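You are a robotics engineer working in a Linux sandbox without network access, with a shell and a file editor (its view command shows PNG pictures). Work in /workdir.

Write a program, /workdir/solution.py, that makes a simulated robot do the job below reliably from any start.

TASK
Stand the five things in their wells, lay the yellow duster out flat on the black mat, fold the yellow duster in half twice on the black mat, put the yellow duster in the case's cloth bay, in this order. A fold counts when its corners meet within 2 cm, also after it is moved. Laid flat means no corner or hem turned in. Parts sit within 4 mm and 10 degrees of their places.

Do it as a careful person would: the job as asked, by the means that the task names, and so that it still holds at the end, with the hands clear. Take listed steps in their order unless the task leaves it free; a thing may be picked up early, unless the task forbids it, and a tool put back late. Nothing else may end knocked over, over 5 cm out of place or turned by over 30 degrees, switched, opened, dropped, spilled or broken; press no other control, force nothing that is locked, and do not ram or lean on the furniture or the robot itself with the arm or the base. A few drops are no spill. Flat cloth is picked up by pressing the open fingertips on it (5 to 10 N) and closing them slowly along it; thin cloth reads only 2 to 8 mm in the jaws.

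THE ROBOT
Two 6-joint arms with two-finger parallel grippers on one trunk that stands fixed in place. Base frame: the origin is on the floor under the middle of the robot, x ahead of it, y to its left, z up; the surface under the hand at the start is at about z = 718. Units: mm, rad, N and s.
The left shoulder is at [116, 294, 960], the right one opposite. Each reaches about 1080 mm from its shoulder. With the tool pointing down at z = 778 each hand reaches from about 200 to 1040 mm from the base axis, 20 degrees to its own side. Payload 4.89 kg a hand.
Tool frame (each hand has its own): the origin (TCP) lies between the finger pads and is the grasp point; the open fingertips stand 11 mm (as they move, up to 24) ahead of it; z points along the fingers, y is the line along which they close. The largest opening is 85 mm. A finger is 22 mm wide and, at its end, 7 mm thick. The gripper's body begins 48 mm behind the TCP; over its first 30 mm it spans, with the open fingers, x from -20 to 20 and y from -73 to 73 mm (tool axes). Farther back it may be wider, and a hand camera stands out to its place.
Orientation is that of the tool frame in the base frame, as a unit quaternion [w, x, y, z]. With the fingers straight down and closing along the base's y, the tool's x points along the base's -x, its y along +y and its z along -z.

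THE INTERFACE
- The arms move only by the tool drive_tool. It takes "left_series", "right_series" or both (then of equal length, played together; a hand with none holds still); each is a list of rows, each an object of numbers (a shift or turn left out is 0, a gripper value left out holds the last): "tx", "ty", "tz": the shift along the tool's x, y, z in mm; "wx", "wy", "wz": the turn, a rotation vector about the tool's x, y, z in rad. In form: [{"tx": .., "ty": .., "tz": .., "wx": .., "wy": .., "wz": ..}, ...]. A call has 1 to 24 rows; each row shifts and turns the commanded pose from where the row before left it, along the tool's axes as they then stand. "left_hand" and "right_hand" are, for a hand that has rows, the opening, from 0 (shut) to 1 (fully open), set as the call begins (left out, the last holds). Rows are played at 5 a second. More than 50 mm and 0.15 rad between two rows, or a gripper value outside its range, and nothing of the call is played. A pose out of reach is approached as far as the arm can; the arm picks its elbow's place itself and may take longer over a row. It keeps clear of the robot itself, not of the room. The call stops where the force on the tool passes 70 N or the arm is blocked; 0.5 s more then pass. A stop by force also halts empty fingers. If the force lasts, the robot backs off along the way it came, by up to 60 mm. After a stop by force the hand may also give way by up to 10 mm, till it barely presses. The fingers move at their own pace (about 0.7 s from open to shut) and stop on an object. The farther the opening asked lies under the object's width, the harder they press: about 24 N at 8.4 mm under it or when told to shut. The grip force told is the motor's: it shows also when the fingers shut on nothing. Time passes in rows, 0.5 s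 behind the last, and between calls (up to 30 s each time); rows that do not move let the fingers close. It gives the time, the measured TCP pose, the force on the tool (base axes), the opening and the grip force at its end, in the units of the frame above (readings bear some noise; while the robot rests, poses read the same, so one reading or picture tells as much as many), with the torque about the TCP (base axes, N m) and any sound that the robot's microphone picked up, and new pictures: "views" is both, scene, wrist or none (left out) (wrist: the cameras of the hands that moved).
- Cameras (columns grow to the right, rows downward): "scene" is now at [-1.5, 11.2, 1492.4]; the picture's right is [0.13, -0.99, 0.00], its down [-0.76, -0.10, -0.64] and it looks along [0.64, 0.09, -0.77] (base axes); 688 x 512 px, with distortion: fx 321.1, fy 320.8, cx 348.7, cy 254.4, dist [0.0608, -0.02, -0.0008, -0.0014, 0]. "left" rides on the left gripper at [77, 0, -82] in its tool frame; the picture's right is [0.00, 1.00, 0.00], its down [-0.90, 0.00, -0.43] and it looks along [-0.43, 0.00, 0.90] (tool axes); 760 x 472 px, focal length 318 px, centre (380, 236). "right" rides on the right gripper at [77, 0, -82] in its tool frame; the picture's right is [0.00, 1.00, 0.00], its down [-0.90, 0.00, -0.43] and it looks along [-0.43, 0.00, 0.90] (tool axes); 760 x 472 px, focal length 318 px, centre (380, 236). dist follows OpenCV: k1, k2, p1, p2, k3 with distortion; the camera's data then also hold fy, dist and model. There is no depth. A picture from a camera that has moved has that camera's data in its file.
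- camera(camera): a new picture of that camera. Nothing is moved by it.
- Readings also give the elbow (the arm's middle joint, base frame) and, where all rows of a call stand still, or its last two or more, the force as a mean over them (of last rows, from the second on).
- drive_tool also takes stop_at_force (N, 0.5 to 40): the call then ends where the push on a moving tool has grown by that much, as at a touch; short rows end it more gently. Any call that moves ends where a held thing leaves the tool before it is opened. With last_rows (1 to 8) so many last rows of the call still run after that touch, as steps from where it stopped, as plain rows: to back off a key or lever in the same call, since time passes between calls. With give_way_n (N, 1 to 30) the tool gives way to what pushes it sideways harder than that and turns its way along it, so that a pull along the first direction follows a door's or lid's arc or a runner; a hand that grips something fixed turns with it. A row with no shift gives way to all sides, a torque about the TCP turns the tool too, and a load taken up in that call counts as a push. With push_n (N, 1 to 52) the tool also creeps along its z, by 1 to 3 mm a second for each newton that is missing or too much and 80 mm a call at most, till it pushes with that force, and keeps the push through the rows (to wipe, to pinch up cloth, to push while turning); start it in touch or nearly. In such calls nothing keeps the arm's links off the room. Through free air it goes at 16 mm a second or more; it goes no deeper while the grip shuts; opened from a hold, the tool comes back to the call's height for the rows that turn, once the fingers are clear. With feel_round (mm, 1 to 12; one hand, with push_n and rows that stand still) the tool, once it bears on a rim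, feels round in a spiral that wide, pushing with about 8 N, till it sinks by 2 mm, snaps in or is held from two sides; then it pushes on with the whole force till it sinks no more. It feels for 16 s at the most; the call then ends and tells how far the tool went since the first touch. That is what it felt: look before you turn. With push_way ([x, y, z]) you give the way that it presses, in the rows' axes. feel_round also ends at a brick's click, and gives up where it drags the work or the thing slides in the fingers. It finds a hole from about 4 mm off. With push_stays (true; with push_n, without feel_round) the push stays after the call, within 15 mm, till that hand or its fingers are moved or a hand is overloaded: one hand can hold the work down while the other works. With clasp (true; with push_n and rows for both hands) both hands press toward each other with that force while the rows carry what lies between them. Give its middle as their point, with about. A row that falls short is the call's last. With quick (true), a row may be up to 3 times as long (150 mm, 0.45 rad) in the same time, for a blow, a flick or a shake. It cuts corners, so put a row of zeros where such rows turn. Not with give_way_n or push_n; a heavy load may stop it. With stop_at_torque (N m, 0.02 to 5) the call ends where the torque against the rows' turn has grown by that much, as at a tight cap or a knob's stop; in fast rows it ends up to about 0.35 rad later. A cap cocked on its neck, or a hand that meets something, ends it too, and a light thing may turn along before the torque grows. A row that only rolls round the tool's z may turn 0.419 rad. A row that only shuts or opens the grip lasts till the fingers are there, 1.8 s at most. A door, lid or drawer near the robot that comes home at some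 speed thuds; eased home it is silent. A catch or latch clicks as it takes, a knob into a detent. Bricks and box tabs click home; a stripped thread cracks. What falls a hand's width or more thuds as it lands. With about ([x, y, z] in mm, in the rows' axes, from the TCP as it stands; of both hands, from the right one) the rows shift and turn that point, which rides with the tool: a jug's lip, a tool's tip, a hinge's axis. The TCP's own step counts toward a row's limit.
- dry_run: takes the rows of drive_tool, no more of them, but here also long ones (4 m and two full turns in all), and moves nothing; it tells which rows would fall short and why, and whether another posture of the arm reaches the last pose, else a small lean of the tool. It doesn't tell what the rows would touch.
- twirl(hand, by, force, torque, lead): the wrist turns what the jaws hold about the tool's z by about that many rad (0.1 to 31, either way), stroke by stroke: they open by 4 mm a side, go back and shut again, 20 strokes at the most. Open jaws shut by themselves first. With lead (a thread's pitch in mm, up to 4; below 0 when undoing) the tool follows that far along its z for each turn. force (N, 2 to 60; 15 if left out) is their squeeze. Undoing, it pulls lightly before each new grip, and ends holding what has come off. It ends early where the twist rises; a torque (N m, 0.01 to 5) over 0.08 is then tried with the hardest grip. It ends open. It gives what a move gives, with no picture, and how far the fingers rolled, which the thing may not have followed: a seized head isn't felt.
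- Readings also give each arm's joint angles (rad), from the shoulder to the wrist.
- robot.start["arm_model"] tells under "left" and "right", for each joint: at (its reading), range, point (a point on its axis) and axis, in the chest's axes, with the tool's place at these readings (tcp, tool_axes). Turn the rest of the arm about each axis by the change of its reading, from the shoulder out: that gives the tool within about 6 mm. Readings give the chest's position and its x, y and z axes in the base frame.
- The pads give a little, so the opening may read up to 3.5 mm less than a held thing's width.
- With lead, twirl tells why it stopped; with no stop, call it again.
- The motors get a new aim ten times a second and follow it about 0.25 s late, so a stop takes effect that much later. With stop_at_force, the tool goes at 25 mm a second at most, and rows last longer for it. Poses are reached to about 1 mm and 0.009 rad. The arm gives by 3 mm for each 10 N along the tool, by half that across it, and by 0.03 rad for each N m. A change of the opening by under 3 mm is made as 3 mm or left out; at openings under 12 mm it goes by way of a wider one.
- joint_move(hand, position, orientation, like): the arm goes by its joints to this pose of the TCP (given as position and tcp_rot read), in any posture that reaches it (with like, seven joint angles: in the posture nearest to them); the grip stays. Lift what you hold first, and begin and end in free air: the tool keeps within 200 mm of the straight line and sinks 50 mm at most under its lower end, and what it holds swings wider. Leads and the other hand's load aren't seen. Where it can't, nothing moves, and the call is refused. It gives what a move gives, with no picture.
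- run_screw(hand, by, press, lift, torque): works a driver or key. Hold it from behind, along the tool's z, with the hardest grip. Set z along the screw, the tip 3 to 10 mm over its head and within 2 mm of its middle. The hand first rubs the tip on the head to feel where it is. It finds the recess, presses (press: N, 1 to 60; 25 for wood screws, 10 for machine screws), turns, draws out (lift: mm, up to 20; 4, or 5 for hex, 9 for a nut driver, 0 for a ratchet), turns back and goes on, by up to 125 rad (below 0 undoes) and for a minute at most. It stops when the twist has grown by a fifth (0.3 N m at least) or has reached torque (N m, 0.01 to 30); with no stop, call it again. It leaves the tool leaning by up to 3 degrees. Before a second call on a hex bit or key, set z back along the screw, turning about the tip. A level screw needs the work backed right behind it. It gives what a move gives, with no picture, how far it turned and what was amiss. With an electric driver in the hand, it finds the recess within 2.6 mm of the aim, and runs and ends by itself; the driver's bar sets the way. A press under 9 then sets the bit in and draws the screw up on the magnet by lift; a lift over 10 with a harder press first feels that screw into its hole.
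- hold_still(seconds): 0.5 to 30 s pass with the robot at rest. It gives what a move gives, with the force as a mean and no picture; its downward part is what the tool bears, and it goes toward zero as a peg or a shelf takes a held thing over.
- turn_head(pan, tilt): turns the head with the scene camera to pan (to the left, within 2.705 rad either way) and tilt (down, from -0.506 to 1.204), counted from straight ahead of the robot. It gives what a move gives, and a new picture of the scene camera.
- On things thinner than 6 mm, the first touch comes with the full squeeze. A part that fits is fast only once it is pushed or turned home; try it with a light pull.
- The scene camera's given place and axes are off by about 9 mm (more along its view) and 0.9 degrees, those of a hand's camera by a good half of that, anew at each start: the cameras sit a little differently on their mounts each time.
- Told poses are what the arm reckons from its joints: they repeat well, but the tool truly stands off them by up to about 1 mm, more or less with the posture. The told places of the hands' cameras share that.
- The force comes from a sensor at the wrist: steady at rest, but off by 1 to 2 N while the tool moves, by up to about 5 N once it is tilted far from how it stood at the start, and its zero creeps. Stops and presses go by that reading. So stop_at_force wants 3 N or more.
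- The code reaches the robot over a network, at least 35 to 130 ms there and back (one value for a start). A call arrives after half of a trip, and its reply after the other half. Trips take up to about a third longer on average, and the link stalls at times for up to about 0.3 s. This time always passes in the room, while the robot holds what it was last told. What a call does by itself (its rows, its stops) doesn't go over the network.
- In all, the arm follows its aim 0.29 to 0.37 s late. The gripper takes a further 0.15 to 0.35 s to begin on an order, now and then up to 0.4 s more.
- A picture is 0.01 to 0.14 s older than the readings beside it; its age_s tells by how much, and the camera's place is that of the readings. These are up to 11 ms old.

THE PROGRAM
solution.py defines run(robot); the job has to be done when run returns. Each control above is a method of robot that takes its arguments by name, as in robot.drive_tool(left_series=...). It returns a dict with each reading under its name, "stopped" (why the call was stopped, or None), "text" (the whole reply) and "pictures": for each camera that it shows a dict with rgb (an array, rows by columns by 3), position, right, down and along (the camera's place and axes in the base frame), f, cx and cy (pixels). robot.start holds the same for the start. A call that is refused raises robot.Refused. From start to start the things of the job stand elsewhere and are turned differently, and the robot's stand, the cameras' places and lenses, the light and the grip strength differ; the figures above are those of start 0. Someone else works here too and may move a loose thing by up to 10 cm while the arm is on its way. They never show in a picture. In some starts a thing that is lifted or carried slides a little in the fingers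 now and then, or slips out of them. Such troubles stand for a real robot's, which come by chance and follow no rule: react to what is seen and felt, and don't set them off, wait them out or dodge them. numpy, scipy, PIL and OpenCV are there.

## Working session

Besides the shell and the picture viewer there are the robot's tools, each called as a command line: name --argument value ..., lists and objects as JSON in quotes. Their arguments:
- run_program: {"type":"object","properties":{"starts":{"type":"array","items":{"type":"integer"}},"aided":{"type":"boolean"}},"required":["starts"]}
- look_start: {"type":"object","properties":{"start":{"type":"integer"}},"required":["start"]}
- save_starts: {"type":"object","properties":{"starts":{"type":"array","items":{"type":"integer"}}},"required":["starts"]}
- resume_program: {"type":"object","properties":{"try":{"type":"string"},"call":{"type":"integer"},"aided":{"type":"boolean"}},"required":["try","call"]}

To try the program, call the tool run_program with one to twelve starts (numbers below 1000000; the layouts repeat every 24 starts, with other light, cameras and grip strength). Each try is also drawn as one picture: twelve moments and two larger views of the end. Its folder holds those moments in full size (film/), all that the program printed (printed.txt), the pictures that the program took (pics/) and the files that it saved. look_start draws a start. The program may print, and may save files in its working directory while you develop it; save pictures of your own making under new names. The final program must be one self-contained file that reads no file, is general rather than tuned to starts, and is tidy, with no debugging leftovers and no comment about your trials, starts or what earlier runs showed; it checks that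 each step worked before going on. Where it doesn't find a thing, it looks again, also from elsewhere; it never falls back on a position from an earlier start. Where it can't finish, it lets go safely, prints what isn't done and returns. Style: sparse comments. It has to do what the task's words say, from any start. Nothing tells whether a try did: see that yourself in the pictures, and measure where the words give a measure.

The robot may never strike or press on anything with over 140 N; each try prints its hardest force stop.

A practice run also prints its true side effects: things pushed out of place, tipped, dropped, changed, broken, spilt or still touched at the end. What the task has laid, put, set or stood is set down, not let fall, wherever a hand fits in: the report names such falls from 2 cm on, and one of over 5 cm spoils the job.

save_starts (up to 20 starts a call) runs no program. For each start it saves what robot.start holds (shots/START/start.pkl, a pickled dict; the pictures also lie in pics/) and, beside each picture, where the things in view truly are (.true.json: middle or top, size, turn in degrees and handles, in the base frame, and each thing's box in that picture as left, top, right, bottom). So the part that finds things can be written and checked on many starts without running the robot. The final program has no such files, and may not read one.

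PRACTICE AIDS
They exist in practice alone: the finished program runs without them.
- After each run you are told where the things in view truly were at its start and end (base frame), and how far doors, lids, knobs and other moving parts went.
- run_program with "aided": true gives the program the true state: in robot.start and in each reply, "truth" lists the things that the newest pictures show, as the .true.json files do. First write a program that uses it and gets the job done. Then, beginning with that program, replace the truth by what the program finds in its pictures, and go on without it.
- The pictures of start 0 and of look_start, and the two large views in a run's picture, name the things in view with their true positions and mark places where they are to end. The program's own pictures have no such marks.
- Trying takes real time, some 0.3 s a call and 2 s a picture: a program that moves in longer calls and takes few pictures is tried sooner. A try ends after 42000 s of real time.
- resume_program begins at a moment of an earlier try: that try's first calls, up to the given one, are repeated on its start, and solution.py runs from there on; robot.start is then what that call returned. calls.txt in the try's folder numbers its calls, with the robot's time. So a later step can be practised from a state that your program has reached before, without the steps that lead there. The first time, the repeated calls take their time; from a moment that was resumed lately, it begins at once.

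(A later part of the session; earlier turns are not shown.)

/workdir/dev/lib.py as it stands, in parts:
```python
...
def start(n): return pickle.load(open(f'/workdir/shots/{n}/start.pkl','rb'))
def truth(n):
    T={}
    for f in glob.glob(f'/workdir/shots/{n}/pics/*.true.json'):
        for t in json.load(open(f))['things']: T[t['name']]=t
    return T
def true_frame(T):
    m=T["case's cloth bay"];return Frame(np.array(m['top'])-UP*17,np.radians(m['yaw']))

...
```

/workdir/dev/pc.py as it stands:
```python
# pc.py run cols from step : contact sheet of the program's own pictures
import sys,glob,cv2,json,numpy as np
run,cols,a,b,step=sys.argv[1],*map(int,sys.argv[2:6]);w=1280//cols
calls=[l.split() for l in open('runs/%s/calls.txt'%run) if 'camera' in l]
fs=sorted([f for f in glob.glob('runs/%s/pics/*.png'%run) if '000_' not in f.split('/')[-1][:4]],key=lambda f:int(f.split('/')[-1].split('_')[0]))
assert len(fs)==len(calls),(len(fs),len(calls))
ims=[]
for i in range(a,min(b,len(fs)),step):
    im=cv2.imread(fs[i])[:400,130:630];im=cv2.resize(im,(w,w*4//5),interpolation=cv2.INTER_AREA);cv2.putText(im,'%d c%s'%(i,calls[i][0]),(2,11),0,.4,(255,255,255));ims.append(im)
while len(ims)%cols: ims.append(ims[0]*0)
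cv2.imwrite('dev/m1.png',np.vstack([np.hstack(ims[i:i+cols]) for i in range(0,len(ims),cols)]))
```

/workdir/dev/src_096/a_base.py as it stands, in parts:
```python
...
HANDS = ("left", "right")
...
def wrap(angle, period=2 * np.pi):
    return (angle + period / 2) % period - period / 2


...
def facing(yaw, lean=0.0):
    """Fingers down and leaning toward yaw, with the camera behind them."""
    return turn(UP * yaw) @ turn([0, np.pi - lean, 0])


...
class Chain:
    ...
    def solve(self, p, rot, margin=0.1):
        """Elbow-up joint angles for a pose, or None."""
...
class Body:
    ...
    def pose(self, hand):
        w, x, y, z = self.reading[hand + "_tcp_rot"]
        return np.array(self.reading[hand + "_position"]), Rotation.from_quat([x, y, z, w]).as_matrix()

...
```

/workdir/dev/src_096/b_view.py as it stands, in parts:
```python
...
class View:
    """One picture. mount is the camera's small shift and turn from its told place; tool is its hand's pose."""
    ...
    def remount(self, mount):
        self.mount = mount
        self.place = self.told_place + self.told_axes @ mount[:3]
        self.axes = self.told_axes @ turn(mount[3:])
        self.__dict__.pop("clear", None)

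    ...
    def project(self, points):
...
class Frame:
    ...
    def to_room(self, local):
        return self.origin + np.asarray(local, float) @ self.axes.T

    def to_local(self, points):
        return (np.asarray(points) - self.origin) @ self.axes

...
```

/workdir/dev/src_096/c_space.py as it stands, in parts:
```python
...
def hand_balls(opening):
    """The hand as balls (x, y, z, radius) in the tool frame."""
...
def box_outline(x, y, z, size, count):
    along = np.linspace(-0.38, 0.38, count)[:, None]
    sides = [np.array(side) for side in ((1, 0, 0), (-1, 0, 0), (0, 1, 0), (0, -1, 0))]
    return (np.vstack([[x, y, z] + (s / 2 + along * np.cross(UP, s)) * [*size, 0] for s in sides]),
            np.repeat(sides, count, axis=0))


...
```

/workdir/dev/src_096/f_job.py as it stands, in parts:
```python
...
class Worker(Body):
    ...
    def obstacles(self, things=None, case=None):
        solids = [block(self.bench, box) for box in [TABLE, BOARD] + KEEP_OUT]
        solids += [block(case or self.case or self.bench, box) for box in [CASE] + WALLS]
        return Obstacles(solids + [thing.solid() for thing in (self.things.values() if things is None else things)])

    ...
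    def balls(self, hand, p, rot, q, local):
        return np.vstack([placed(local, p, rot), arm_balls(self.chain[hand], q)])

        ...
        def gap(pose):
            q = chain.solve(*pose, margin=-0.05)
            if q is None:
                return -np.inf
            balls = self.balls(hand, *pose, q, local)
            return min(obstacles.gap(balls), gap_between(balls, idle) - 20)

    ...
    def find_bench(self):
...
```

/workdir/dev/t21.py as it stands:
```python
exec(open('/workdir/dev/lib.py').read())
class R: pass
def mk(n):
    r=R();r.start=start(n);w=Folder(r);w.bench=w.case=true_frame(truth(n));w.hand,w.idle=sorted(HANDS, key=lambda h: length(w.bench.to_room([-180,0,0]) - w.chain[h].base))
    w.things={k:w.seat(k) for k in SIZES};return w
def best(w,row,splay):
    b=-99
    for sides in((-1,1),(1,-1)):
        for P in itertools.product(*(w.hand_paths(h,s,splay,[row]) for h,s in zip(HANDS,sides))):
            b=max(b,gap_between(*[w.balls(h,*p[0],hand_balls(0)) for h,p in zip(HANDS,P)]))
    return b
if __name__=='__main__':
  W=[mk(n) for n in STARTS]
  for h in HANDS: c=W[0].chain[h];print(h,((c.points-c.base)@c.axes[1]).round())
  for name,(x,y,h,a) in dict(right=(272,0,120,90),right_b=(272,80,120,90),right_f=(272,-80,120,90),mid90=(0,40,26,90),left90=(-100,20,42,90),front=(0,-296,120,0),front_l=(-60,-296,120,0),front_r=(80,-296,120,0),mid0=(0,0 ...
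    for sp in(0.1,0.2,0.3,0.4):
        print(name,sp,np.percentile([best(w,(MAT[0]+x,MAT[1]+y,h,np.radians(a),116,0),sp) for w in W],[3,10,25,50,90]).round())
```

run_program --starts '[5012,5013,5014,5015,5016,5017,5018,5019,5020,5021,5022,5023]'

```text
start 5012: the program ran to its end; ended at 772 s after 323 calls; force stops 0; side effects: none; picture: runs/096_start5012/film.png
truly, at the start (base frame, mm): brass slide middle [800.0, 314.0, 753.0], turned -4.0 degrees; fret paste tin middle [601.0, 205.0, 740.0], turned 129.0 degrees; pocket tuner middle [958.0, 420.0, 734.0], turned 104.0 degrees; gloss cleaner bottle middle [706.0, 256.0, 766.0], turned 116.0 degrees; string oil bottle middle [832.0, 416.0, 757.0], turned 126.0 degrees; yellow duster middle [593.0, -109.0, 729.0], its own corners [[521.0, -150.0, 712.0], [598.0, -107.0, 712.0], [731.0, -65.0, 712.0], [578.0, -207.0, 712.0]], 30% lying open; black mat top [574.0, -140.0, 712.0], turned 47.0 degrees; case's cloth bay top [848.0, 103.0, 728.0], turned -133.0 degrees; coiled lead middle [855.0, -411.0, 1272.0], turned -133.0 degrees; coiled lead middle [867.0, -545.0, 1122.0], turned -43.0 degrees; hand microphone middle [811.0, 604.0, 766.0], turned 50.0 degrees
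truly, at the end (base frame, mm): brass slide middle [938.0, 217.0, 765.0], turned -4.0 degrees; fret paste tin middle [985.0, 268.0, 755.0], turned 19.0 degrees; pocket tuner middle [916.0, 291.0, 758.0], turned 47.0 degrees; gloss cleaner bottle middle [1043.0, 217.0, 778.0], turned 106.0 degrees; string oil bottle middle [996.0, 166.0, 769.0], turned 118.0 degrees; yellow duster middle [847.0, 106.0, 733.0], its own corners [[747.0, 102.0, 729.0], [746.0, 103.0, 735.0], [741.0, 109.0, 732.0], [745.0, 102.0, 731.0]], 27% lying open; black mat top [574.0, -140.0, 712.0], turned 47.0 degrees; case's cloth bay top [847.0, 102.0, 728.0], turned -133.0 degrees; coiled lead middle [867.0, -545.0, 1122.0], turned -43.0 degrees; plectrum middle [651.0, 733.0, 751.0], turned -95.0 degrees; pick dish middle [663.0, 743.0, 756.0], turned 47.0 degrees; plectrum middle [669.0, 758.0, 751.0], turned -95.0 degrees; coiled lead middle [855.0, -411.0, 1272.0], turned -133.0 degrees
truly, parts that move: cassette winder crank turns from 0 (shut) to 360 (open) degrees: -0 at the start, -0 to -0 on the way, -0 at the end
Done: the five things stand in their wells and the duster lies folded in its bay.

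start 5013: the program ran to its end; ended at 0 s after 0 calls; force stops 0; side effects: none; picture: runs/096_start5013/film.png
truly, at the start (base frame, mm): brass slide middle [1060.0, 399.0, 771.0], turned 166.0 degrees; fret paste tin middle [722.0, 478.0, 756.0], turned -63.0 degrees; pocket tuner middle [1147.0, 406.0, 750.0], turned -16.0 degrees; gloss cleaner bottle middle [970.0, 456.0, 783.0], turned -157.0 degrees; string oil bottle middle [898.0, 457.0, 775.0], turned -2.0 degrees; yellow duster middle [472.0, 219.0, 745.0], its own corners [[390.0, 184.0, 730.0], [481.0, 238.0, 730.0], [598.0, 207.0, 730.0], [434.0, 127.0, 730.0]], 30% lying open; black mat top [481.0, 233.0, 729.0], turned 5.0 degrees; case's cloth bay top [848.0, 234.0, 746.0], turned -175.0 degrees; coiled lead middle [513.0, -156.0, 1289.0], turned -175.0 degrees; coiled lead middle [433.0, -264.0, 1139.0], turned -85.0 degrees; coiled lead middle [531.0, -355.0, 1239.0], turned 5.0 degrees
truly, at the end (base frame, mm): brass slide middle [1060.0, 399.0, 771.0], turned 166.0 degrees; fret paste tin middle [722.0, 478.0, 756.0], turned -63.0 degrees; pocket tuner middle [1147.0, 406.0, 750.0], turned -16.0 degrees; gloss cleaner bottle middle [970.0, 456.0, 783.0], turned -157.0 degrees; string oil bottle middle [898.0, 457.0, 775.0], turned -2.0 degrees; yellow duster middle [472.0, 219.0, 745.0], its own corners [[390.0, 184.0, 730.0], [481.0, 238.0, 730.0], [598.0, 207.0, 730.0], [434.0, 127.0, 730.0]], 30% lying open; black mat top [481.0, 233.0, 729.0], turned 5.0 degrees; case's cloth bay top [848.0, 234.0, 746.0], turned -175.0 degrees; coiled lead middle [513.0, -156.0, 1289.0], turned -175.0 degrees; coiled lead middle [433.0, -264.0, 1139.0], turned -85.0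 degrees; coiled lead middle [531.0, -355.0, 1239.0], turned 5.0 degrees
Stopped: there is no free way for the right hand. Not done: stand the five things in their wells; lay the duster flat; fold the duster in half; fold the duster again; put the duster in its bay with its corners together.

start 5014: the program ran to its end; ended at 740 s after 335 calls; force stops 0; side effects: none; picture: runs/096_start5014/film.png
truly, at the start (base frame, mm): brass slide middle [817.0, 674.0, 743.0], turned 73.0 degrees; fret paste tin middle [695.0, 428.0, 745.0], turned 113.0 degrees; pocket tuner middle [921.0, 661.0, 748.0], turned 13.0 degrees; gloss cleaner bottle middle [778.0, 503.0, 767.0], turned 126.0 degrees; string oil bottle middle [822.0, 705.0, 727.0], turned 55.0 degrees; yellow duster middle [580.0, 124.0, 731.0], its own corners [[522.0, 69.0, 713.0], [581.0, 136.0, 716.0], [696.0, 191.0, 713.0], [562.0, 54.0, 714.0]], 29% lying open; black mat top [595.0, 128.0, 713.0], turned 45.0 degrees; case's cloth bay top [876.0, 363.0, 730.0], turned -135.0 degrees; coiled lead middle [874.0, -285.0, 1123.0], turned -45.0 degrees; coiled lead middle [867.0, -151.0, 1273.0], turned -135.0 degrees
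truly, at the end (base frame, mm): brass slide middle [970.0, 475.0, 767.0], turned 33.0 degrees; fret paste tin middle [1020.0, 524.0, 757.0], turned 133.0 degrees; pocket tuner middle [950.0, 549.0, 760.0], turned 45.0 degrees; gloss cleaner bottle middle [1076.0, 472.0, 779.0], turned 127.0 degrees; string oil bottle middle [1027.0, 422.0, 771.0], turned -111.0 degrees; yellow duster middle [876.0, 360.0, 733.0], its own corners [[773.0, 361.0, 732.0], [774.0, 360.0, 730.0], [779.0, 362.0, 743.0], [774.0, 368.0, 743.0]], 26% lying open; black mat top [595.0, 128.0, 713.0], turned 45.0 degrees; case's cloth bay top [876.0, 363.0, 730.0], turned -135.0 degrees
truly, parts that move: cassette winder crank turns from 0 (shut) to 360 (open) degrees: -0 at the start, -0 to -0 on the way, -0 at the end
Done: the five things stand in their wells and the duster lies folded in its bay.

start 5015: the program ran to its end; ended at 1026 s after 452 calls; force stops 0; side effects: none; picture: runs/096_start5015/film.png
truly, at the start (base frame, mm): brass slide middle [990.0, 645.0, 758.0], turned -103.0 degrees; fret paste tin middle [897.0, 465.0, 760.0], turned -133.0 degrees; pocket tuner middle [787.0, 447.0, 758.0], turned -35.0 degrees; gloss cleaner bottle middle [872.0, 386.0, 783.0], turned 166.0 degrees; string oil bottle middle [742.0, 350.0, 774.0], turned 108.0 degrees; yellow duster middle [773.0, 19.0, 746.0], its own corners [[726.0, -63.0, 729.0], [784.0, 23.0, 731.0], [868.0, 108.0, 729.0], [771.0, -57.0, 733.0]], 28% lying open; black mat top [716.0, -7.0, 728.0], turned 51.0 degrees; case's cloth bay top [971.0, 257.0, 745.0], turned -129.0 degrees
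truly, at the end (base frame, mm): brass slide middle [1050.0, 377.0, 782.0], turned -163.0 degrees; fret paste tin middle [1094.0, 433.0, 772.0], turned -94.0 degrees; pocket tuner middle [1023.0, 449.0, 775.0], turned -129.0 degrees; gloss cleaner bottle middle [1156.0, 387.0, 795.0], turned -49.0 degrees; string oil bottle middle [1112.0, 332.0, 786.0], turned -56.0 degrees; yellow duster middle [969.0, 257.0, 749.0], its own corners [[869.0, 233.0, 760.0], [871.0, 240.0, 746.0], [867.0, 242.0, 748.0], [869.0, 238.0, 759.0]], 26% lying open; black mat top [716.0, -7.0, 728.0], turned 51.0 degrees; case's cloth bay top [969.0, 257.0, 745.0], turned -129.0 degrees
truly, parts that move: cassette winder crank turns from 0 (shut) to 360 (open) degrees: -0 at the start, -0 to -0 on the way, -0 at the end
Looking again: something has been moved.
Done: the five things stand in their wells and the duster lies folded in its bay.

start 5016: the program ran to its end; ended at 654 s after 296 calls; force stops 0; side effects: none; picture: runs/096_start5016/film.png
truly, at the start (base frame, mm): brass slide middle [732.0, 296.0, 753.0], turned -53.0 degrees; fret paste tin middle [839.0, 545.0, 743.0], turned -25.0 degrees; pocket tuner middle [684.0, 355.0, 746.0], turned -10.0 degrees; gloss cleaner bottle middle [836.0, 437.0, 765.0], turned -57.0 degrees; string oil bottle middle [755.0, 453.0, 757.0], turned 154.0 degrees; yellow duster middle [658.0, 19.0, 728.0], its own corners [[586.0, -24.0, 712.0], [665.0, 39.0, 712.0], [799.0, 54.0, 712.0], [643.0, -82.0, 712.0]], 31% lying open; black mat top [631.0, 11.0, 711.0], turned 49.0 degrees; case's cloth bay top [895.0, 266.0, 728.0], turned -131.0 degrees; care case job board middle [897.0, 357.0, 717.0],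 turned -131.0 degrees
truly, at the end (base frame, mm): brass slide middle [981.0, 383.0, 765.0], turned -4.0 degrees; fret paste tin middle [1027.0, 437.0, 755.0], turned -5.0 degrees; pocket tuner middle [957.0, 456.0, 758.0], turned 49.0 degrees; gloss cleaner bottle middle [1087.0, 388.0, 777.0], turned -78.0 degrees; string oil bottle middle [1041.0, 335.0, 769.0], turned 148.0 degrees; yellow duster middle [890.0, 269.0, 732.0], its own corners [[790.0, 258.0, 743.0], [800.0, 260.0, 729.0], [796.0, 257.0, 751.0], [792.0, 262.0, 749.0]], 26% lying open; black mat top [631.0, 11.0, 711.0], turned 49.0 degrees; case's cloth bay top [895.0, 266.0, 728.0], turned -131.0 degrees
truly, parts that move: cassette winder crank turns from 0 (shut) to 360 (open) degrees: -0 at the start, -0 to -0 on the way, -0 at the end
Done: the five things stand in their wells and the duster lies folded in its bay.

start 5017: the program ran to its end; ended at 703 s after 309 calls; force stops 0; side effects: none; picture: runs/096_start5017/film.png
truly, at the start (base frame, mm): brass slide middle [921.0, 581.0, 741.0], turned 139.0 degrees; fret paste tin middle [671.0, 387.0, 738.0], turned -62.0 degrees; pocket tuner middle [992.0, 571.0, 746.0], turned -122.0 degrees; gloss cleaner bottle middle [768.0, 341.0, 765.0], turned -168.0 degrees; string oil bottle middle [937.0, 476.0, 757.0], turned 126.0 degrees; yellow duster middle [596.0, 69.0, 728.0], its own corners [[538.0, 1.0, 712.0], [576.0, 108.0, 713.0], [702.0, 145.0, 712.0], [600.0, -1.0, 712.0]], 30% lying open; black mat top [602.0, 47.0, 711.0], turned 39.0 degrees; case's cloth bay top [908.0, 249.0, 728.0], turned -141.0 degrees; care case job board middle [926.0, 338.0, 717.0], turned -141.0 degrees;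 coiled lead middle [841.0, -261.0, 1271.0], turned -141.0 degrees
truly, at the end (base frame, mm): brass slide middle [1013.0, 349.0, 765.0], turned 159.0 degrees; fret paste tin middle [1069.0, 393.0, 755.0], turned -161.0 degrees; pocket tuner middle [1003.0, 425.0, 758.0], turned -142.0 degrees; gloss cleaner bottle middle [1118.0, 334.0, 777.0], turned 43.0 degrees; string oil bottle middle [1064.0, 291.0, 769.0], turned 154.0 degrees; yellow duster middle [907.0, 246.0, 732.0], its own corners [[802.0, 267.0, 736.0], [806.0, 260.0, 734.0], [808.0, 260.0, 729.0], [809.0, 261.0, 737.0]], 26% lying open; black mat top [602.0, 47.0, 711.0], turned 39.0 degrees; case's cloth bay top [908.0, 249.0, 728.0], turned -141.0 degrees; coiled lead middle [833.0, -395.0, 1121.0], turned -51.0 degrees
truly, parts that move: cassette winder crank turns from 0 (shut) to 360 (open) degrees: -0 at the start, -0 to -0 on the way, -0 at the end
Done: the five things stand in their wells and the duster lies folded in its bay.

start 5018: the program ran to its end; ended at 636 s after 284 calls; force stops 0; side effects: none; picture: runs/096_start5018/film.png
truly, at the start (base frame, mm): brass slide middle [949.0, 495.0, 759.0], turned -7.0 degrees; fret paste tin middle [803.0, 415.0, 745.0], turned 176.0 degrees; pocket tuner middle [753.0, 314.0, 752.0], turned 135.0 degrees; gloss cleaner bottle middle [906.0, 399.0, 772.0], turned 31.0 degrees; string oil bottle middle [697.0, 288.0, 763.0], turned 66.0 degrees; yellow duster middle [620.0, -84.0, 737.0], its own corners [[546.0, -145.0, 718.0], [625.0, -89.0, 720.0], [736.0, -47.0, 718.0], [612.0, -183.0, 718.0]], 30% lying open; black mat top [598.0, -58.0, 717.0], turned 41.0 degrees; case's cloth bay top [894.0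, 159.0, 734.0], turned -139.0 degrees; coiled lead middle [853.0, -354.0, 1277.0], turned -139.0 degrees; coiled lead middle [852.0, -488.0, 1127.0], turned -49.0 degrees; care case job board middle [908.0, 249.0, 723.0], turned -139.0 degrees
truly, at the end (base frame, mm): brass slide middle [995.0, 264.0, 771.0], turned -27.0 degrees; fret paste tin middle [1047.0, 311.0, 761.0], turned 66.0 degrees; pocket tuner middle [981.0, 340.0, 764.0], turned 41.0 degrees; gloss cleaner bottle middle [1101.0, 255.0, 784.0], turned 31.0 degrees; string oil bottle middle [1047.0, 208.0, 775.0], turned 26.0 degrees; yellow duster middle [891.0, 164.0, 738.0], its own corners [[790.0, 162.0, 744.0], [787.0, 163.0, 738.0], [788.0, 163.0, 737.0], [788.0, 163.0, 735.0]], 26% lying open; black mat top [598.0, -58.0, 717.0], turned 41.0 degrees; case's cloth bay top [894.0, 159.0, 734.0], turned -139.0 degrees; coiled lead middle [852.0, -488.0, 1127.0], turned -49.0 degrees
truly, parts that move: cassette winder crank turns from 0 (shut) to 360 (open) degrees: -0 at the start, -0 to -0 on the way, -0 at the end
Done: the five things stand in their wells and the duster lies folded in its bay.

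start 5019: the program ran to its end; ended at 1012 s after 443 calls; force stops 0; side effects: none; picture: runs/096_start5019/film.png
truly, at the start (base frame, mm): brass slide middle [689.0, 356.0, 758.0], turned -118.0 degrees; fret paste tin middle [970.0, 597.0, 748.0], turned -28.0 degrees; pocket tuner middle [846.0, 573.0, 739.0], turned 56.0 degrees; gloss cleaner bottle middle [757.0, 390.0, 770.0], turned 142.0 degrees; string oil bottle middle [879.0, 515.0, 762.0], turned 148.0 degrees; yellow duster middle [682.0, 50.0, 732.0], its own corners [[615.0, 13.0, 717.0], [692.0, 54.0, 717.0], [806.0, 79.0, 717.0], [676.0, -57.0, 717.0]], 32% lying open; black mat top [655.0, 34.0, 716.0], turned 47.0 degrees; case's cloth bay top [926.0, 280.0, 733.0], turned -133.0 degrees; care case job board middle [931.0, 371.0, 722.0], turned -133.0 degrees; coiled lead middle [952.0, -368.0, 1126.0], turned -43.0 degrees; coiled lead middle [939.0, -234.0, 1276.0], turned -133.0 degrees; care case middle [974.0, 332.0, 744.0], turned -133.0 degrees
truly, at the end (base frame, mm): brass slide middle [1014.0, 395.0, 770.0], turned -138.0 degrees; fret paste tin middle [1061.0, 446.0, 760.0], turned -36.0 degrees; pocket tuner middle [992.0, 470.0, 763.0], turned 47.0 degrees; gloss cleaner bottle middle [1121.0, 396.0, 782.0], turned -78.0 degrees; string oil bottle middle [1073.0, 345.0, 774.0], turned 143.0 degrees; yellow duster middle [918.0, 280.0, 736.0], its own corners [[816.0, 273.0, 734.0], [822.0, 261.0, 745.0], [815.0, 269.0, 737.0], [818.0, 271.0, 735.0]], 26% lying open; black mat top [655.0, 34.0, 716.0], turned 47.0 degrees; case's cloth bay top [925.0, 279.0, 733.0], turned -132.0 degrees
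truly, parts that move: cassette winder crank turns from 0 (shut) to 360 (open) degrees: -0 at the start, -0 to -0 on the way, -0 at the end
Looking again: the tin slipped from the fingers.
Done: the five things stand in their wells and the duster lies folded in its bay.

start 5020: the program ran to its end; ended at 2478 s after 856 calls; force stops 0; side effects: none; picture: runs/096_start5020/film.png
truly, at the start (base frame, mm): brass slide middle [885.0, 351.0, 759.0], turned -29.0 degrees; fret paste tin middle [1073.0, 366.0, 758.0], turned 80.0 degrees; pocket tuner middle [745.0, 300.0, 764.0], turned -163.0 degrees; gloss cleaner bottle middle [1024.0, 271.0, 784.0], turned -139.0 degrees; string oil bottle middle [943.0, 285.0, 775.0], turned -109.0 degrees; yellow duster middle [510.0, 85.0, 749.0], its own corners [[417.0, 64.0, 730.0], [510.0, 69.0, 730.0], [616.0, 48.0, 730.0], [456.0, 25.0, 730.0]], 27% lying open; black mat top [459.0, 91.0, 729.0], turned 5.0 degrees; case's cloth bay top [825.0, 92.0, 746.0], turned -175.0 degrees; coiled lead middle [410.0, -406.0, 1139.0], turned -85.0 degrees; coiled lead middle [490.0, -298.0, 1289.0], turned -175.0 degrees; coiled lead middle [509.0, -497.0, 1239.0], turned 5.0 degrees
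truly, at the end (base frame, mm): brass slide middle [968.0, 118.0, 783.0], turned -50.0 degrees; fret paste tin middle [1040.0, 124.0, 773.0], turned 21.0 degrees; pocket tuner middle [1001.0, 187.0, 776.0], turned -175.0 degrees; gloss cleaner bottle middle [1048.0, 48.0, 796.0], turned -149.0 degrees; string oil bottle middle [978.0, 41.0, 787.0], turned -129.0 degrees; yellow duster middle [469.0, 61.0, 733.0], its own corners [[610.0, -56.0, 755.0], [604.0, 220.0, 745.0], [297.0, 198.0, 730.0], [352.0, -37.0, 749.0]], 90% lying open; black mat top [459.0, 91.0, 729.0], turned 5.0 degrees; case's cloth bay top [825.0, 92.0, 746.0], turned -175.0 degrees
truly, parts that move: cassette winder crank turns from 0 (shut) to 360 (open) degrees: -0 at the start, -0 to -0 on the way, -0 at the end
Looking again: there is no free way for the hands.
Looking again: there is no free way for the hands.
Looking again: there is no free way for the hands.
Looking again: there is no free way for the hands.
Looking again: there is no free way for the hands.
Looking again: there is no free way for the hands.
Stopped: the duster is not to be seen. Not done: lay the duster flat; fold the duster in half; fold the duster again; put the duster in its bay with its corners together.

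start 5021: the program ran to its end; ended at 867 s after 379 calls; force stops 0; side effects: none; picture: runs/096_start5021/film.png
truly, at the start (base frame, mm): brass slide middle [828.0, 479.0, 751.0], turned 26.0 degrees; fret paste tin middle [807.0, 389.0, 753.0], turned 176.0 degrees; pocket tuner middle [641.0, 182.0, 756.0], turned -132.0 degrees; gloss cleaner bottle middle [675.0, 233.0, 776.0], turned -123.0 degrees; string oil bottle middle [623.0, 127.0, 767.0], turned -153.0 degrees; yellow duster middle [626.0, -118.0, 740.0], its own corners [[565.0, -161.0, 722.0], [635.0, -106.0, 722.0], [752.0, -70.0, 722.0], [596.0, -171.0, 733.0]], 27% lying open; black mat top [556.0, -129.0, 721.0], turned 47.0 degrees; case's cloth bay top [831.0, 114.0, 738.0], turned -133.0 degrees; care case job board middle [836.0, 204.0, 727.0], turned -133.0 degrees; coiled lead middle [848.0, -534.0, 1131.0], turned -43.0 degrees; coiled lead middle [837.0, -401.0, 1281.0], turned -133.0 degrees; care case middle [879.0, 165.0, 749.0], turned -133.0 degrees
truly, at the end (base frame, mm): brass slide middle [920.0, 227.0, 775.0], turned 67.0 degrees; fret paste tin middle [968.0, 278.0, 765.0], turned 166.0 degrees; pocket tuner middle [899.0, 302.0, 768.0], turned -133.0 degrees; gloss cleaner bottle middle [1027.0, 228.0, 788.0], turned -162.0 degrees; string oil bottle middle [978.0, 177.0, 779.0], turned -83.0 degrees; yellow duster middle [825.0, 116.0, 742.0], its own corners [[721.0, 112.0, 739.0], [728.0, 109.0, 750.0], [722.0, 110.0, 742.0], [721.0, 111.0, 741.0]], 26% lying open; black mat top [556.0, -129.0, 721.0], turned 47.0 degrees; case's cloth bay top [830.0, 113.0, 738.0], turned -133.0 degrees; coiled lead middle [848.0, -534.0, 1131.0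], turned -43.0 degrees; plectrum middle [635.0, 743.0, 761.0], turned -95.0 degrees; pick dish middle [647.0, 754.0, 766.0], turned 47.0 degrees; plectrum middle [653.0, 769.0, 761.0], turned -95.0 degrees; coiled lead middle [837.0, -401.0, 1281.0], turned -133.0 degrees
truly, parts that move: cassette winder crank turns from 0 (shut) to 360 (open) degrees: -0 at the start, -0 to -0 on the way, -0 at the end
Done: the five things stand in their wells and the duster lies folded in its bay.

start 5022: the program ran to its end; ended at 734 s after 332 calls; force stops 0; side effects: none; picture: runs/096_start5022/film.png
truly, at the start (base frame, mm): brass slide middle [748.0, 344.0, 767.0], turned 105.0 degrees; fret paste tin middle [751.0, 439.0, 757.0], turned -124.0 degrees; pocket tuner middle [972.0, 607.0, 748.0], turned 58.0 degrees; gloss cleaner bottle middle [616.0, 314.0, 780.0], turned 50.0 degrees; string oil bottle middle [837.0, 454.0, 771.0], turned 14.0 degrees; yellow duster middle [569.0, 52.0, 744.0], its own corners [[507.0, -15.0, 726.0], [573.0, 61.0, 737.0], [674.0, 140.0, 726.0], [564.0, -18.0, 727.0]], 29% lying open; black mat top [590.0, 17.0, 725.0], turned 44.0 degrees; case's cloth bay top [874.0, 249.0, 742.0], turned -136.0 degrees; care case job board middle [883.0, 340.0, 731.0], turned -136.0 degrees; coiled lead middle [865.0, -399.0, 1135.0], turned -46.0 degrees; coiled lead middle [860.0, -265.0, 1285.0], turned -136.0 degrees; care case middle [924.0, 298.0, 753.0], turned -136.0 degrees
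truly, at the end (base frame, mm): brass slide middle [970.0, 359.0, 779.0], turned 155.0 degrees; fret paste tin middle [1020.0, 410.0, 769.0], turned -115.0 degrees; pocket tuner middle [951.0, 434.0, 772.0], turned 44.0 degrees; gloss cleaner bottle middle [1075.0, 356.0, 792.0], turned 51.0 degrees; string oil bottle middle [1025.0, 306.0, 783.0], turned 36.0 degrees; yellow duster middle [870.0, 246.0, 746.0], its own corners [[767.0, 245.0, 749.0], [766.0, 248.0, 747.0], [768.0, 243.0, 745.0], [770.0, 245.0, 743.0]], 27% lying open; black mat top [590.0, 17.0, 725.0], turned 44.0 degrees; case's cloth bay top [874.0, 249.0, 742.0], turned -136.0 degrees; coiled lead middle [865.0, -399.0, 1135.0], turned -46.0 degrees
truly, parts that move: cassette winder crank turns from 0 (shut) to 360 (open) degrees: -0 at the start, -0 to -0 on the way, -0 at the end
Done: the five things stand in their wells and the duster lies folded in its bay.

start 5023: the program ran to its end; ended at 719 s after 322 calls; force stops 0; side effects: none; picture: runs/096_start5023/film.png
truly, at the start (base frame, mm): brass slide middle [944.0, 596.0, 743.0], turned -49.0 degrees; fret paste tin middle [898.0, 520.0, 745.0], turned -7.0 degrees; pocket tuner middle [983.0, 537.0, 736.0], turned -78.0 degrees; gloss cleaner bottle middle [744.0, 409.0, 767.0], turned 110.0 degrees; string oil bottle middle [711.0, 250.0, 759.0], turned -127.0 degrees; yellow duster middle [624.0, 10.0, 730.0], its own corners [[560.0, -54.0, 714.0], [627.0, 29.0, 714.0], [729.0, 54.0, 714.0], [630.0, -83.0, 714.0]], 29% lying open; black mat top [593.0, -24.0, 713.0], turned 45.0 degrees; case's cloth bay top [876.0, 209.0, 730.0], turned -135.0 degrees; coiled lead middle [863.0, -305.0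, 1273.0], turned -135.0 degrees; care case job board middle [885.0, 300.0, 719.0], turned -135.0 degrees; coiled lead middle [869.0, -439.0, 1123.0], turned -45.0 degrees; care case middle [926.0, 258.0, 741.0], turned -135.0 degrees
truly, at the end (base frame, mm): brass slide middle [971.0, 320.0, 767.0], turned -133.0 degrees; fret paste tin middle [1022.0, 369.0, 757.0], turned -18.0 degrees; pocket tuner middle [954.0, 395.0, 760.0], turned -136.0 degrees; gloss cleaner bottle middle [1077.0, 316.0, 779.0], turned 94.0 degrees; string oil bottle middle [1027.0, 266.0, 771.0], turned -88.0 degrees; yellow duster middle [870.0, 205.0, 733.0], its own corners [[766.0, 218.0, 732.0], [768.0, 210.0, 733.0], [767.0, 213.0, 731.0], [772.0, 209.0, 738.0]], 26% lying open; black mat top [593.0, -24.0, 713.0], turned 45.0 degrees; case's cloth bay top [876.0, 209.0, 730.0], turned -135.0 degrees; coiled lead middle [869.0, -439.0, 1123.0], turned -45.0 degrees
truly, parts that move: cassette winder crank turns from 0 (shut) to 360 (open) degrees: -0 at the start, -0 to -0 on the way, -0 at the end
Done: the five things stand in their wells and the duster lies folded in its bay.
```

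```bash
cd /workdir; cp solution.py dev/solution_096.py; cp -r src dev/src_096; python dev/pc.py 092_start5020 10 19 400 3
```

```text
Traceback (most recent call last):
  File "/workdir/dev/pc.py", line 4, in <module>
    calls=[l.split() for l in open('runs/%s/calls.txt'%run) if 'camera' in l]
                              ~~~~^^^^^^^^^^^^^^^^^^^^^^^^^
FileNotFoundError: [Errno 2] No such file or directory: 'runs/092_start5020/calls.txt'
```

View /workdir/runs/096_start5020/film.png

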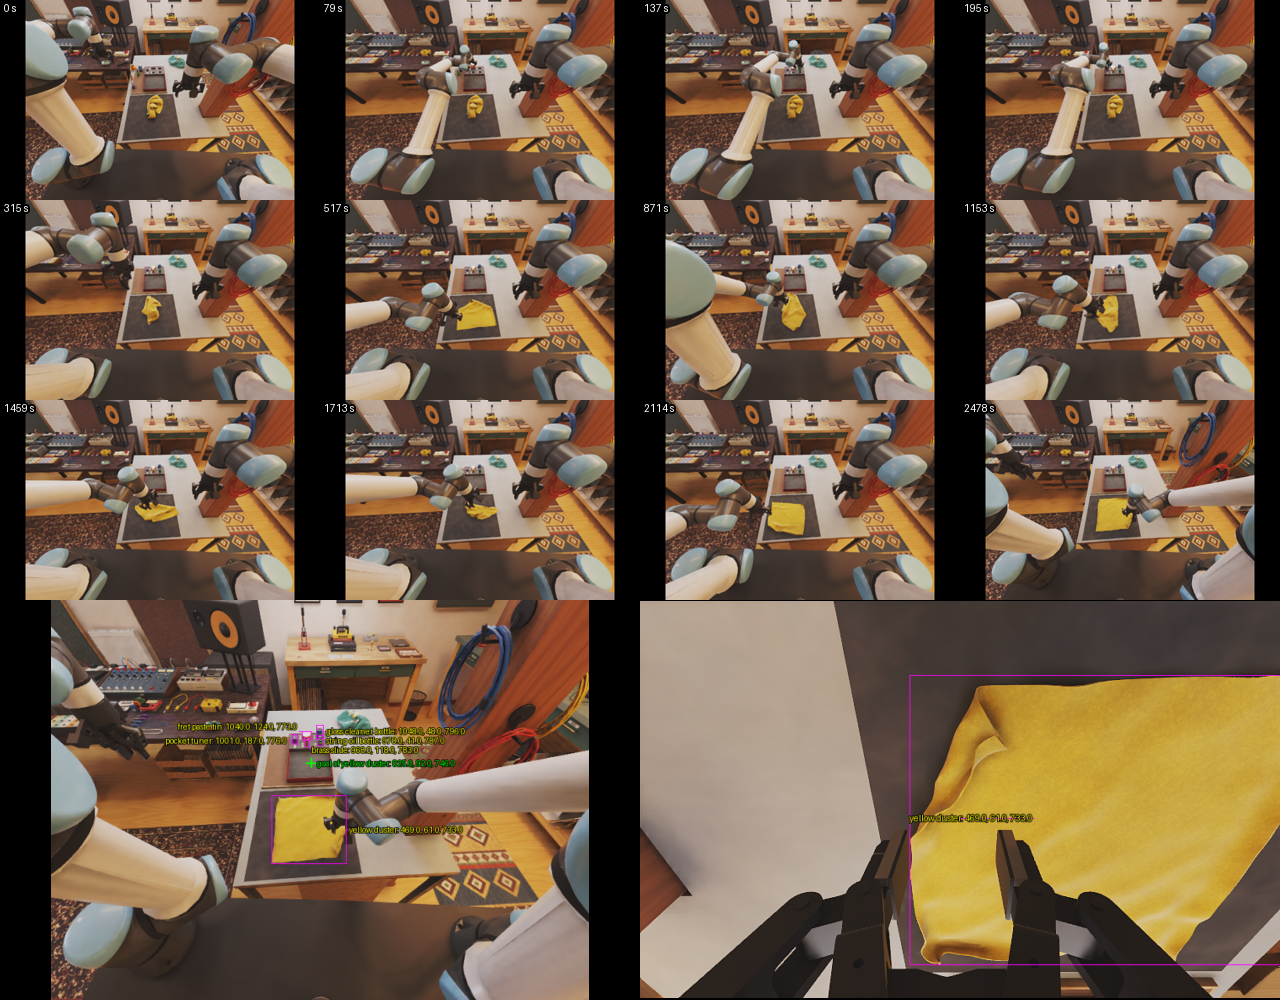

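save_starts --starts '[5012,5013,5014,5015,5016,5017,5018,5019,5020,5021,5022,5023,4004]'

```text
shots/5012: start.pkl, pics/000_scene.true.json, pics/000_right.true.json, pics/000_left.true.json
shots/5013: start.pkl, pics/000_scene.true.json, pics/000_right.true.json, pics/000_left.true.json
shots/5014: start.pkl, pics/000_scene.true.json, pics/000_right.true.json, pics/000_left.true.json
shots/5015: start.pkl, pics/000_scene.true.json, pics/000_right.true.json, pics/000_left.true.json
shots/5016: start.pkl, pics/000_scene.true.json, pics/000_right.true.json, pics/000_left.true.json
shots/5017: start.pkl, pics/000_scene.true.json, pics/000_right.true.json, pics/000_left.true.json
shots/5018: start.pkl, pics/000_scene.true.json, pics/000_right.true.json, pics/000_left.true.json
shots/5019: start.pkl, pics/000_scene.true.json, pics/000_right.true.json, pics/000_left.true.json
shots/5020: start.pkl, pics/000_scene.true.json, pics/000_right.true.json, pics/000_left.true.json
shots/5021: start.pkl, pics/000_scene.true.json, pics/000_right.true.json, pics/000_left.true.json
shots/5022: start.pkl, pics/000_scene.true.json, pics/000_right.true.json, pics/000_left.true.json
shots/5023: start.pkl, pics/000_scene.true.json, pics/000_right.true.json, pics/000_left.true.json
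shots/4004: start.pkl, pics/000_scene.true.json, pics/000_right.true.json, pics/000_left.true.json
```

```bash
cd /workdir; python dev/pc.py 096_start5020 10 19 400 3; cat > dev/t56.py <<'EOF'
exec(open('/workdir/dev/t21.py').read().split('\nif __name')[0])
for n in (5013,5020,100,2009,2034):
    w=mk(n);T=w.bench;w.find_bench();print(n,'origin',T.to_local([0,0,0]).round(),'rough err',T.to_local(w.bench.origin).round(),np.degrees(wrap(w.bench.yaw-T.yaw)).round(1),[T.to_local(w.chain[h].base).round() for h in HANDS])
    for F in w.bench,T:
        w.bench=w.case=F;O=w.obstacles();c=w.chain['right']
        g=lambda pose:round(O.gap(w.balls('right',*pose,c.solve(*pose),hand_balls(85))))
        print('  start',w.pose('right')[0],g(w.pose('right')),[g((np.array([x,-y,1080]),facing(0.))) for x,y in((480, 560), (380, 300), (360, 200), (380, 100))])
T=truth(5020);F=true_frame(T)
for f in glob.glob('shots/5020/pics/*.true.json')+glob.glob('shots/5013/pics/*.true.json'):
    F=true_frame(truth(int(f.split('/')[1])))
    for t in json.load(open(f))['things']:
        if 'lead' in t['name']: print(F.to_local(t['centre']).round(),t.get('size'),t.get('yaw'))
EOF
python dev/t56.py; python -c "
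import cv2,numpy as np
cv2.imwrite('dev/m2.png',np.hstack([cv2.imread('runs/096_start5020/film/11_2478s.png')[:512,:688],cv2.imread('shots/5013/pics/000_scene.png')]))" || (ls runs/096_start5020/film; python -c "
import cv2;print(cv2.imread('/workdir/runs/096_start5020/film/11_2478s.png').shape)")
```

```text
5013 origin [ 865.  159. -729.] rough err [ -9. -23.  -8.] 1.0 [array([ 769., -254.,  231.]), array([842., 583., 231.])]
  start [ 386.9  -32.2 1175.1] -9 [57, -3, 7, -5]
  start [ 386.9  -32.2 1175.1] -26 [33, -21, -10, -4]
5020 origin [ 830.   20. -729.] rough err [13. -9. -8.] 0.0 [array([ 733., -393.,  231.]), array([807., 444., 231.])]
  start [ 369.5 -118.4 1073.3] -25 [-82, -70, -1, -42]
  start [ 369.5 -118.4 1073.3] -12 [-77, -56, 9, -27]
100 origin [ 830.   20. -730.] rough err [-34.   4.  -9.] 0.0 [array([ 734., -393.,  230.]), array([807., 443., 230.])]
  start [ 381.2  -70.9 1069.9] 9 [-72, -22, 35, 7]
  start [ 381.2  -70.9 1069.9] -9 [-77, -56, 9, -27]
2009 origin [ 832.   26. -730.] rough err [-10.   4.  -9.] 0.0 [array([ 729., -385.,  230.]), array([817., 450., 230.])]
  start [ 367.4 -124.4 1012.6] 11 [-68, -38, 15, -11]
  start [ 367.4 -124.4 1012.6] 1 [-64, -48, 4, -21]
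2034 origin [ 875.   27. -730.] rough err [-31. -17.  -9.] 0.0 [array([ 815., -393.,  230.]), array([815., 447., 230.])]
  start [ 372.5 -109.6 1023.1] 32 [-78, -8, 52, 23]
  start [ 372.5 -109.6 1023.1] 6 [-105, -35, 40, 3]
[457. 460. 410.] [165.0, 197.0, 25.0] -85.0
[368. 359. 560.] [165.0, 197.0, 25.0] -175.0
[366. 559. 510.] [165.0, 197.0, 25.0] 5.0
[457. 460. 410.] [165.0, 197.0, 25.0] -85.0
[368. 359. 560.] [165.0, 197.0, 25.0] -175.0
[366. 559. 510.] [165.0, 197.0, 25.0] 5.0
[457. 460. 410.] [165.0, 197.0, 25.0] -85.0
[368. 359. 560.] [165.0, 197.0, 25.0] -175.0
[366. 559. 510.] [165.0, 197.0, 25.0] 5.0
[368. 359. 560.] [165.0, 197.0, 25.0] -175.0
[457. 460. 410.] [165.0, 197.0, 25.0] -85.0
[367. 559. 510.] [165.0, 197.0, 25.0] 5.0
[368. 359. 560.] [165.0, 197.0, 25.0] -175.0
[457. 460. 410.] [165.0, 197.0, 25.0] -85.0
[367. 559. 510.] [165.0, 197.0, 25.0] 5.0
[368. 359. 560.] [165.0, 197.0, 25.0] -175.0
[457. 460. 410.] [165.0, 197.0, 25.0] -85.0
[367. 559. 510.] [165.0, 197.0, 25.0] 5.0
00_0s.png
01_79s.png
02_137s.png
03_195s.png
04_315s.png
05_517s.png
06_871s.png
07_1153s.png
08_1459s.png
09_1713s.png
10_2114s.png
11_2478s.png
(400, 640, 3)Traceback (most recent call last):
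  File "<string>", line 3, in <module>
    cv2.imwrite('dev/m2.png',np.hstack([cv2.imread('runs/096_start5020/film/11_2478s.png')[:512,:688],cv2.imread('shots/5013/pics/000_scene.png')]))
                             ~~~~~~~~~^^^^^^^^^^^^^^^^^^^^^^^^^^^^^^^^^^^^^^^^^^^^^^^^^^^^^^^^^^^^^^^^^^^^^^^^^^^^^^^^^^^^^^^^^^^^^^^^^^^^^^^^^^^^^
    return _nx.concatenate(arrs, 1, dtype=dtype, casting=casting)
           ~~~~~~~~~~~~~~~^^^^^^^^^^^^^^^^^^^^^^^^^^^^^^^^^^^^^^^
ValueError: all the input array dimensions except for the concatenation axis must match exactly, but along dimension 0, the array at index 0 has size 400 and the array at index 1 has size 512
```

View /workdir/dev/m1.png

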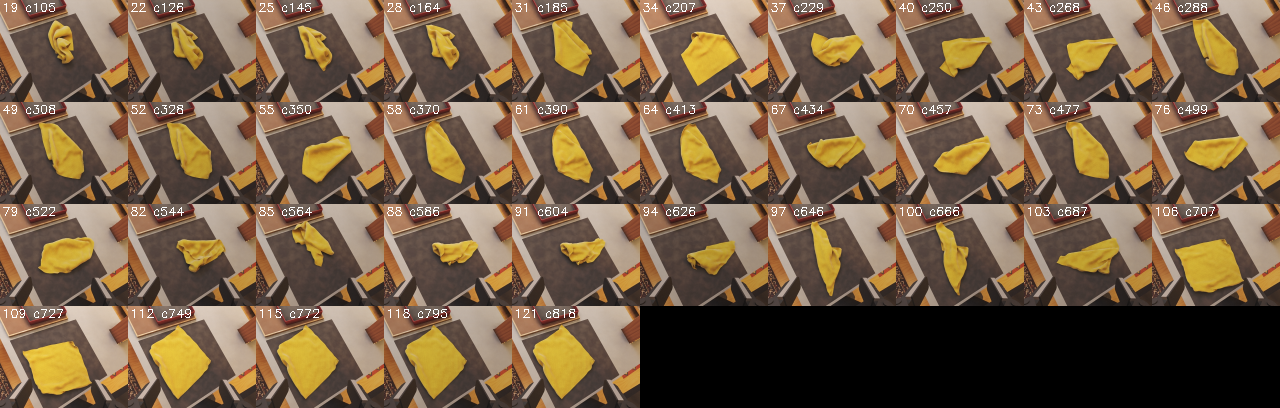

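View /workdir/dev/m2.png

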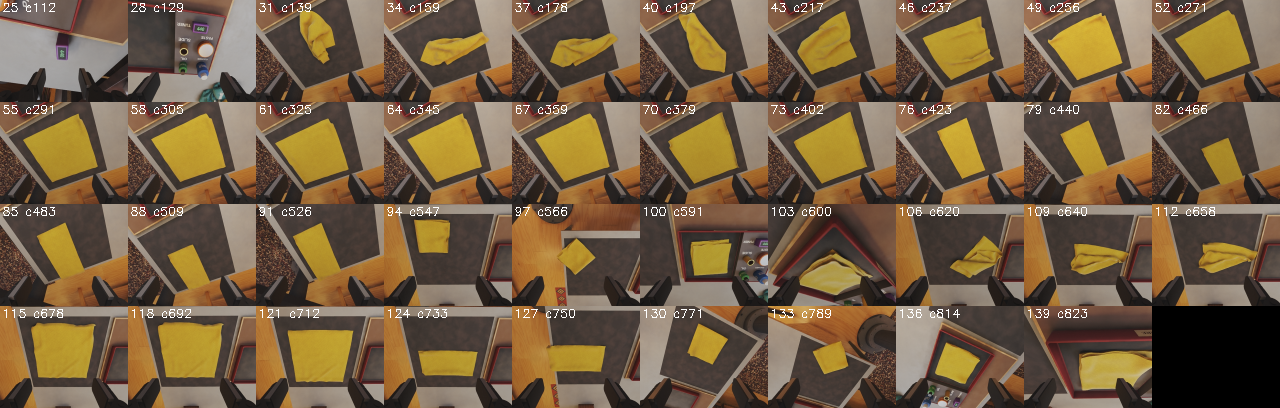

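```bash
cd /workdir; cat > dev/t57.py <<'EOF'
exec(open('/workdir/dev/t21.py').read().split('\nif __name')[0])
B=[(287,447,379,539,0,900),(285,451,346,372,461,659),(444,470,377,543,311,509)]
ims=[]
for n in (5013,2034,5008,5012):
    w=mk(n);v=View(start(n)['pictures']['scene']);F=w.bench
    T={t['name']:t for t in json.load(open(f'shots/{n}/pics/000_scene.true.json'))['things']}
    w.find_bench();P=box_outline(130,-20,0,(900,480),3)[0];px=v.project(w.bench.to_room(P))
    def e(x): v.remount(np.r_[0,0,0,x]);return (v.project(F.to_room(P))-px).ravel()
    e(optimize.least_squares(e,np.zeros(3)).x)
    im=cv2.resize(v.rgb[...,::-1],None,fx=2,fy=2,interpolation=cv2.INTER_CUBIC)
    for b in B:
        C=np.array(list(itertools.product(b[:2],b[2:4],b[4:])))
        for a,c in itertools.combinations(C,2):
            if (a!=c).sum()==1: cv2.polylines(im,[np.int32(v.project(F.to_room(np.linspace(a,c,9)))*2+.5)],False,(0,255,0))
    ims.append(im[:800,-520:] if n!=5012 else im[:800,-700:-180])
cv2.imwrite('dev/m1.png',np.hstack(ims[:3]))
EOF
python dev/t57.py
```

```text
(no output)
```

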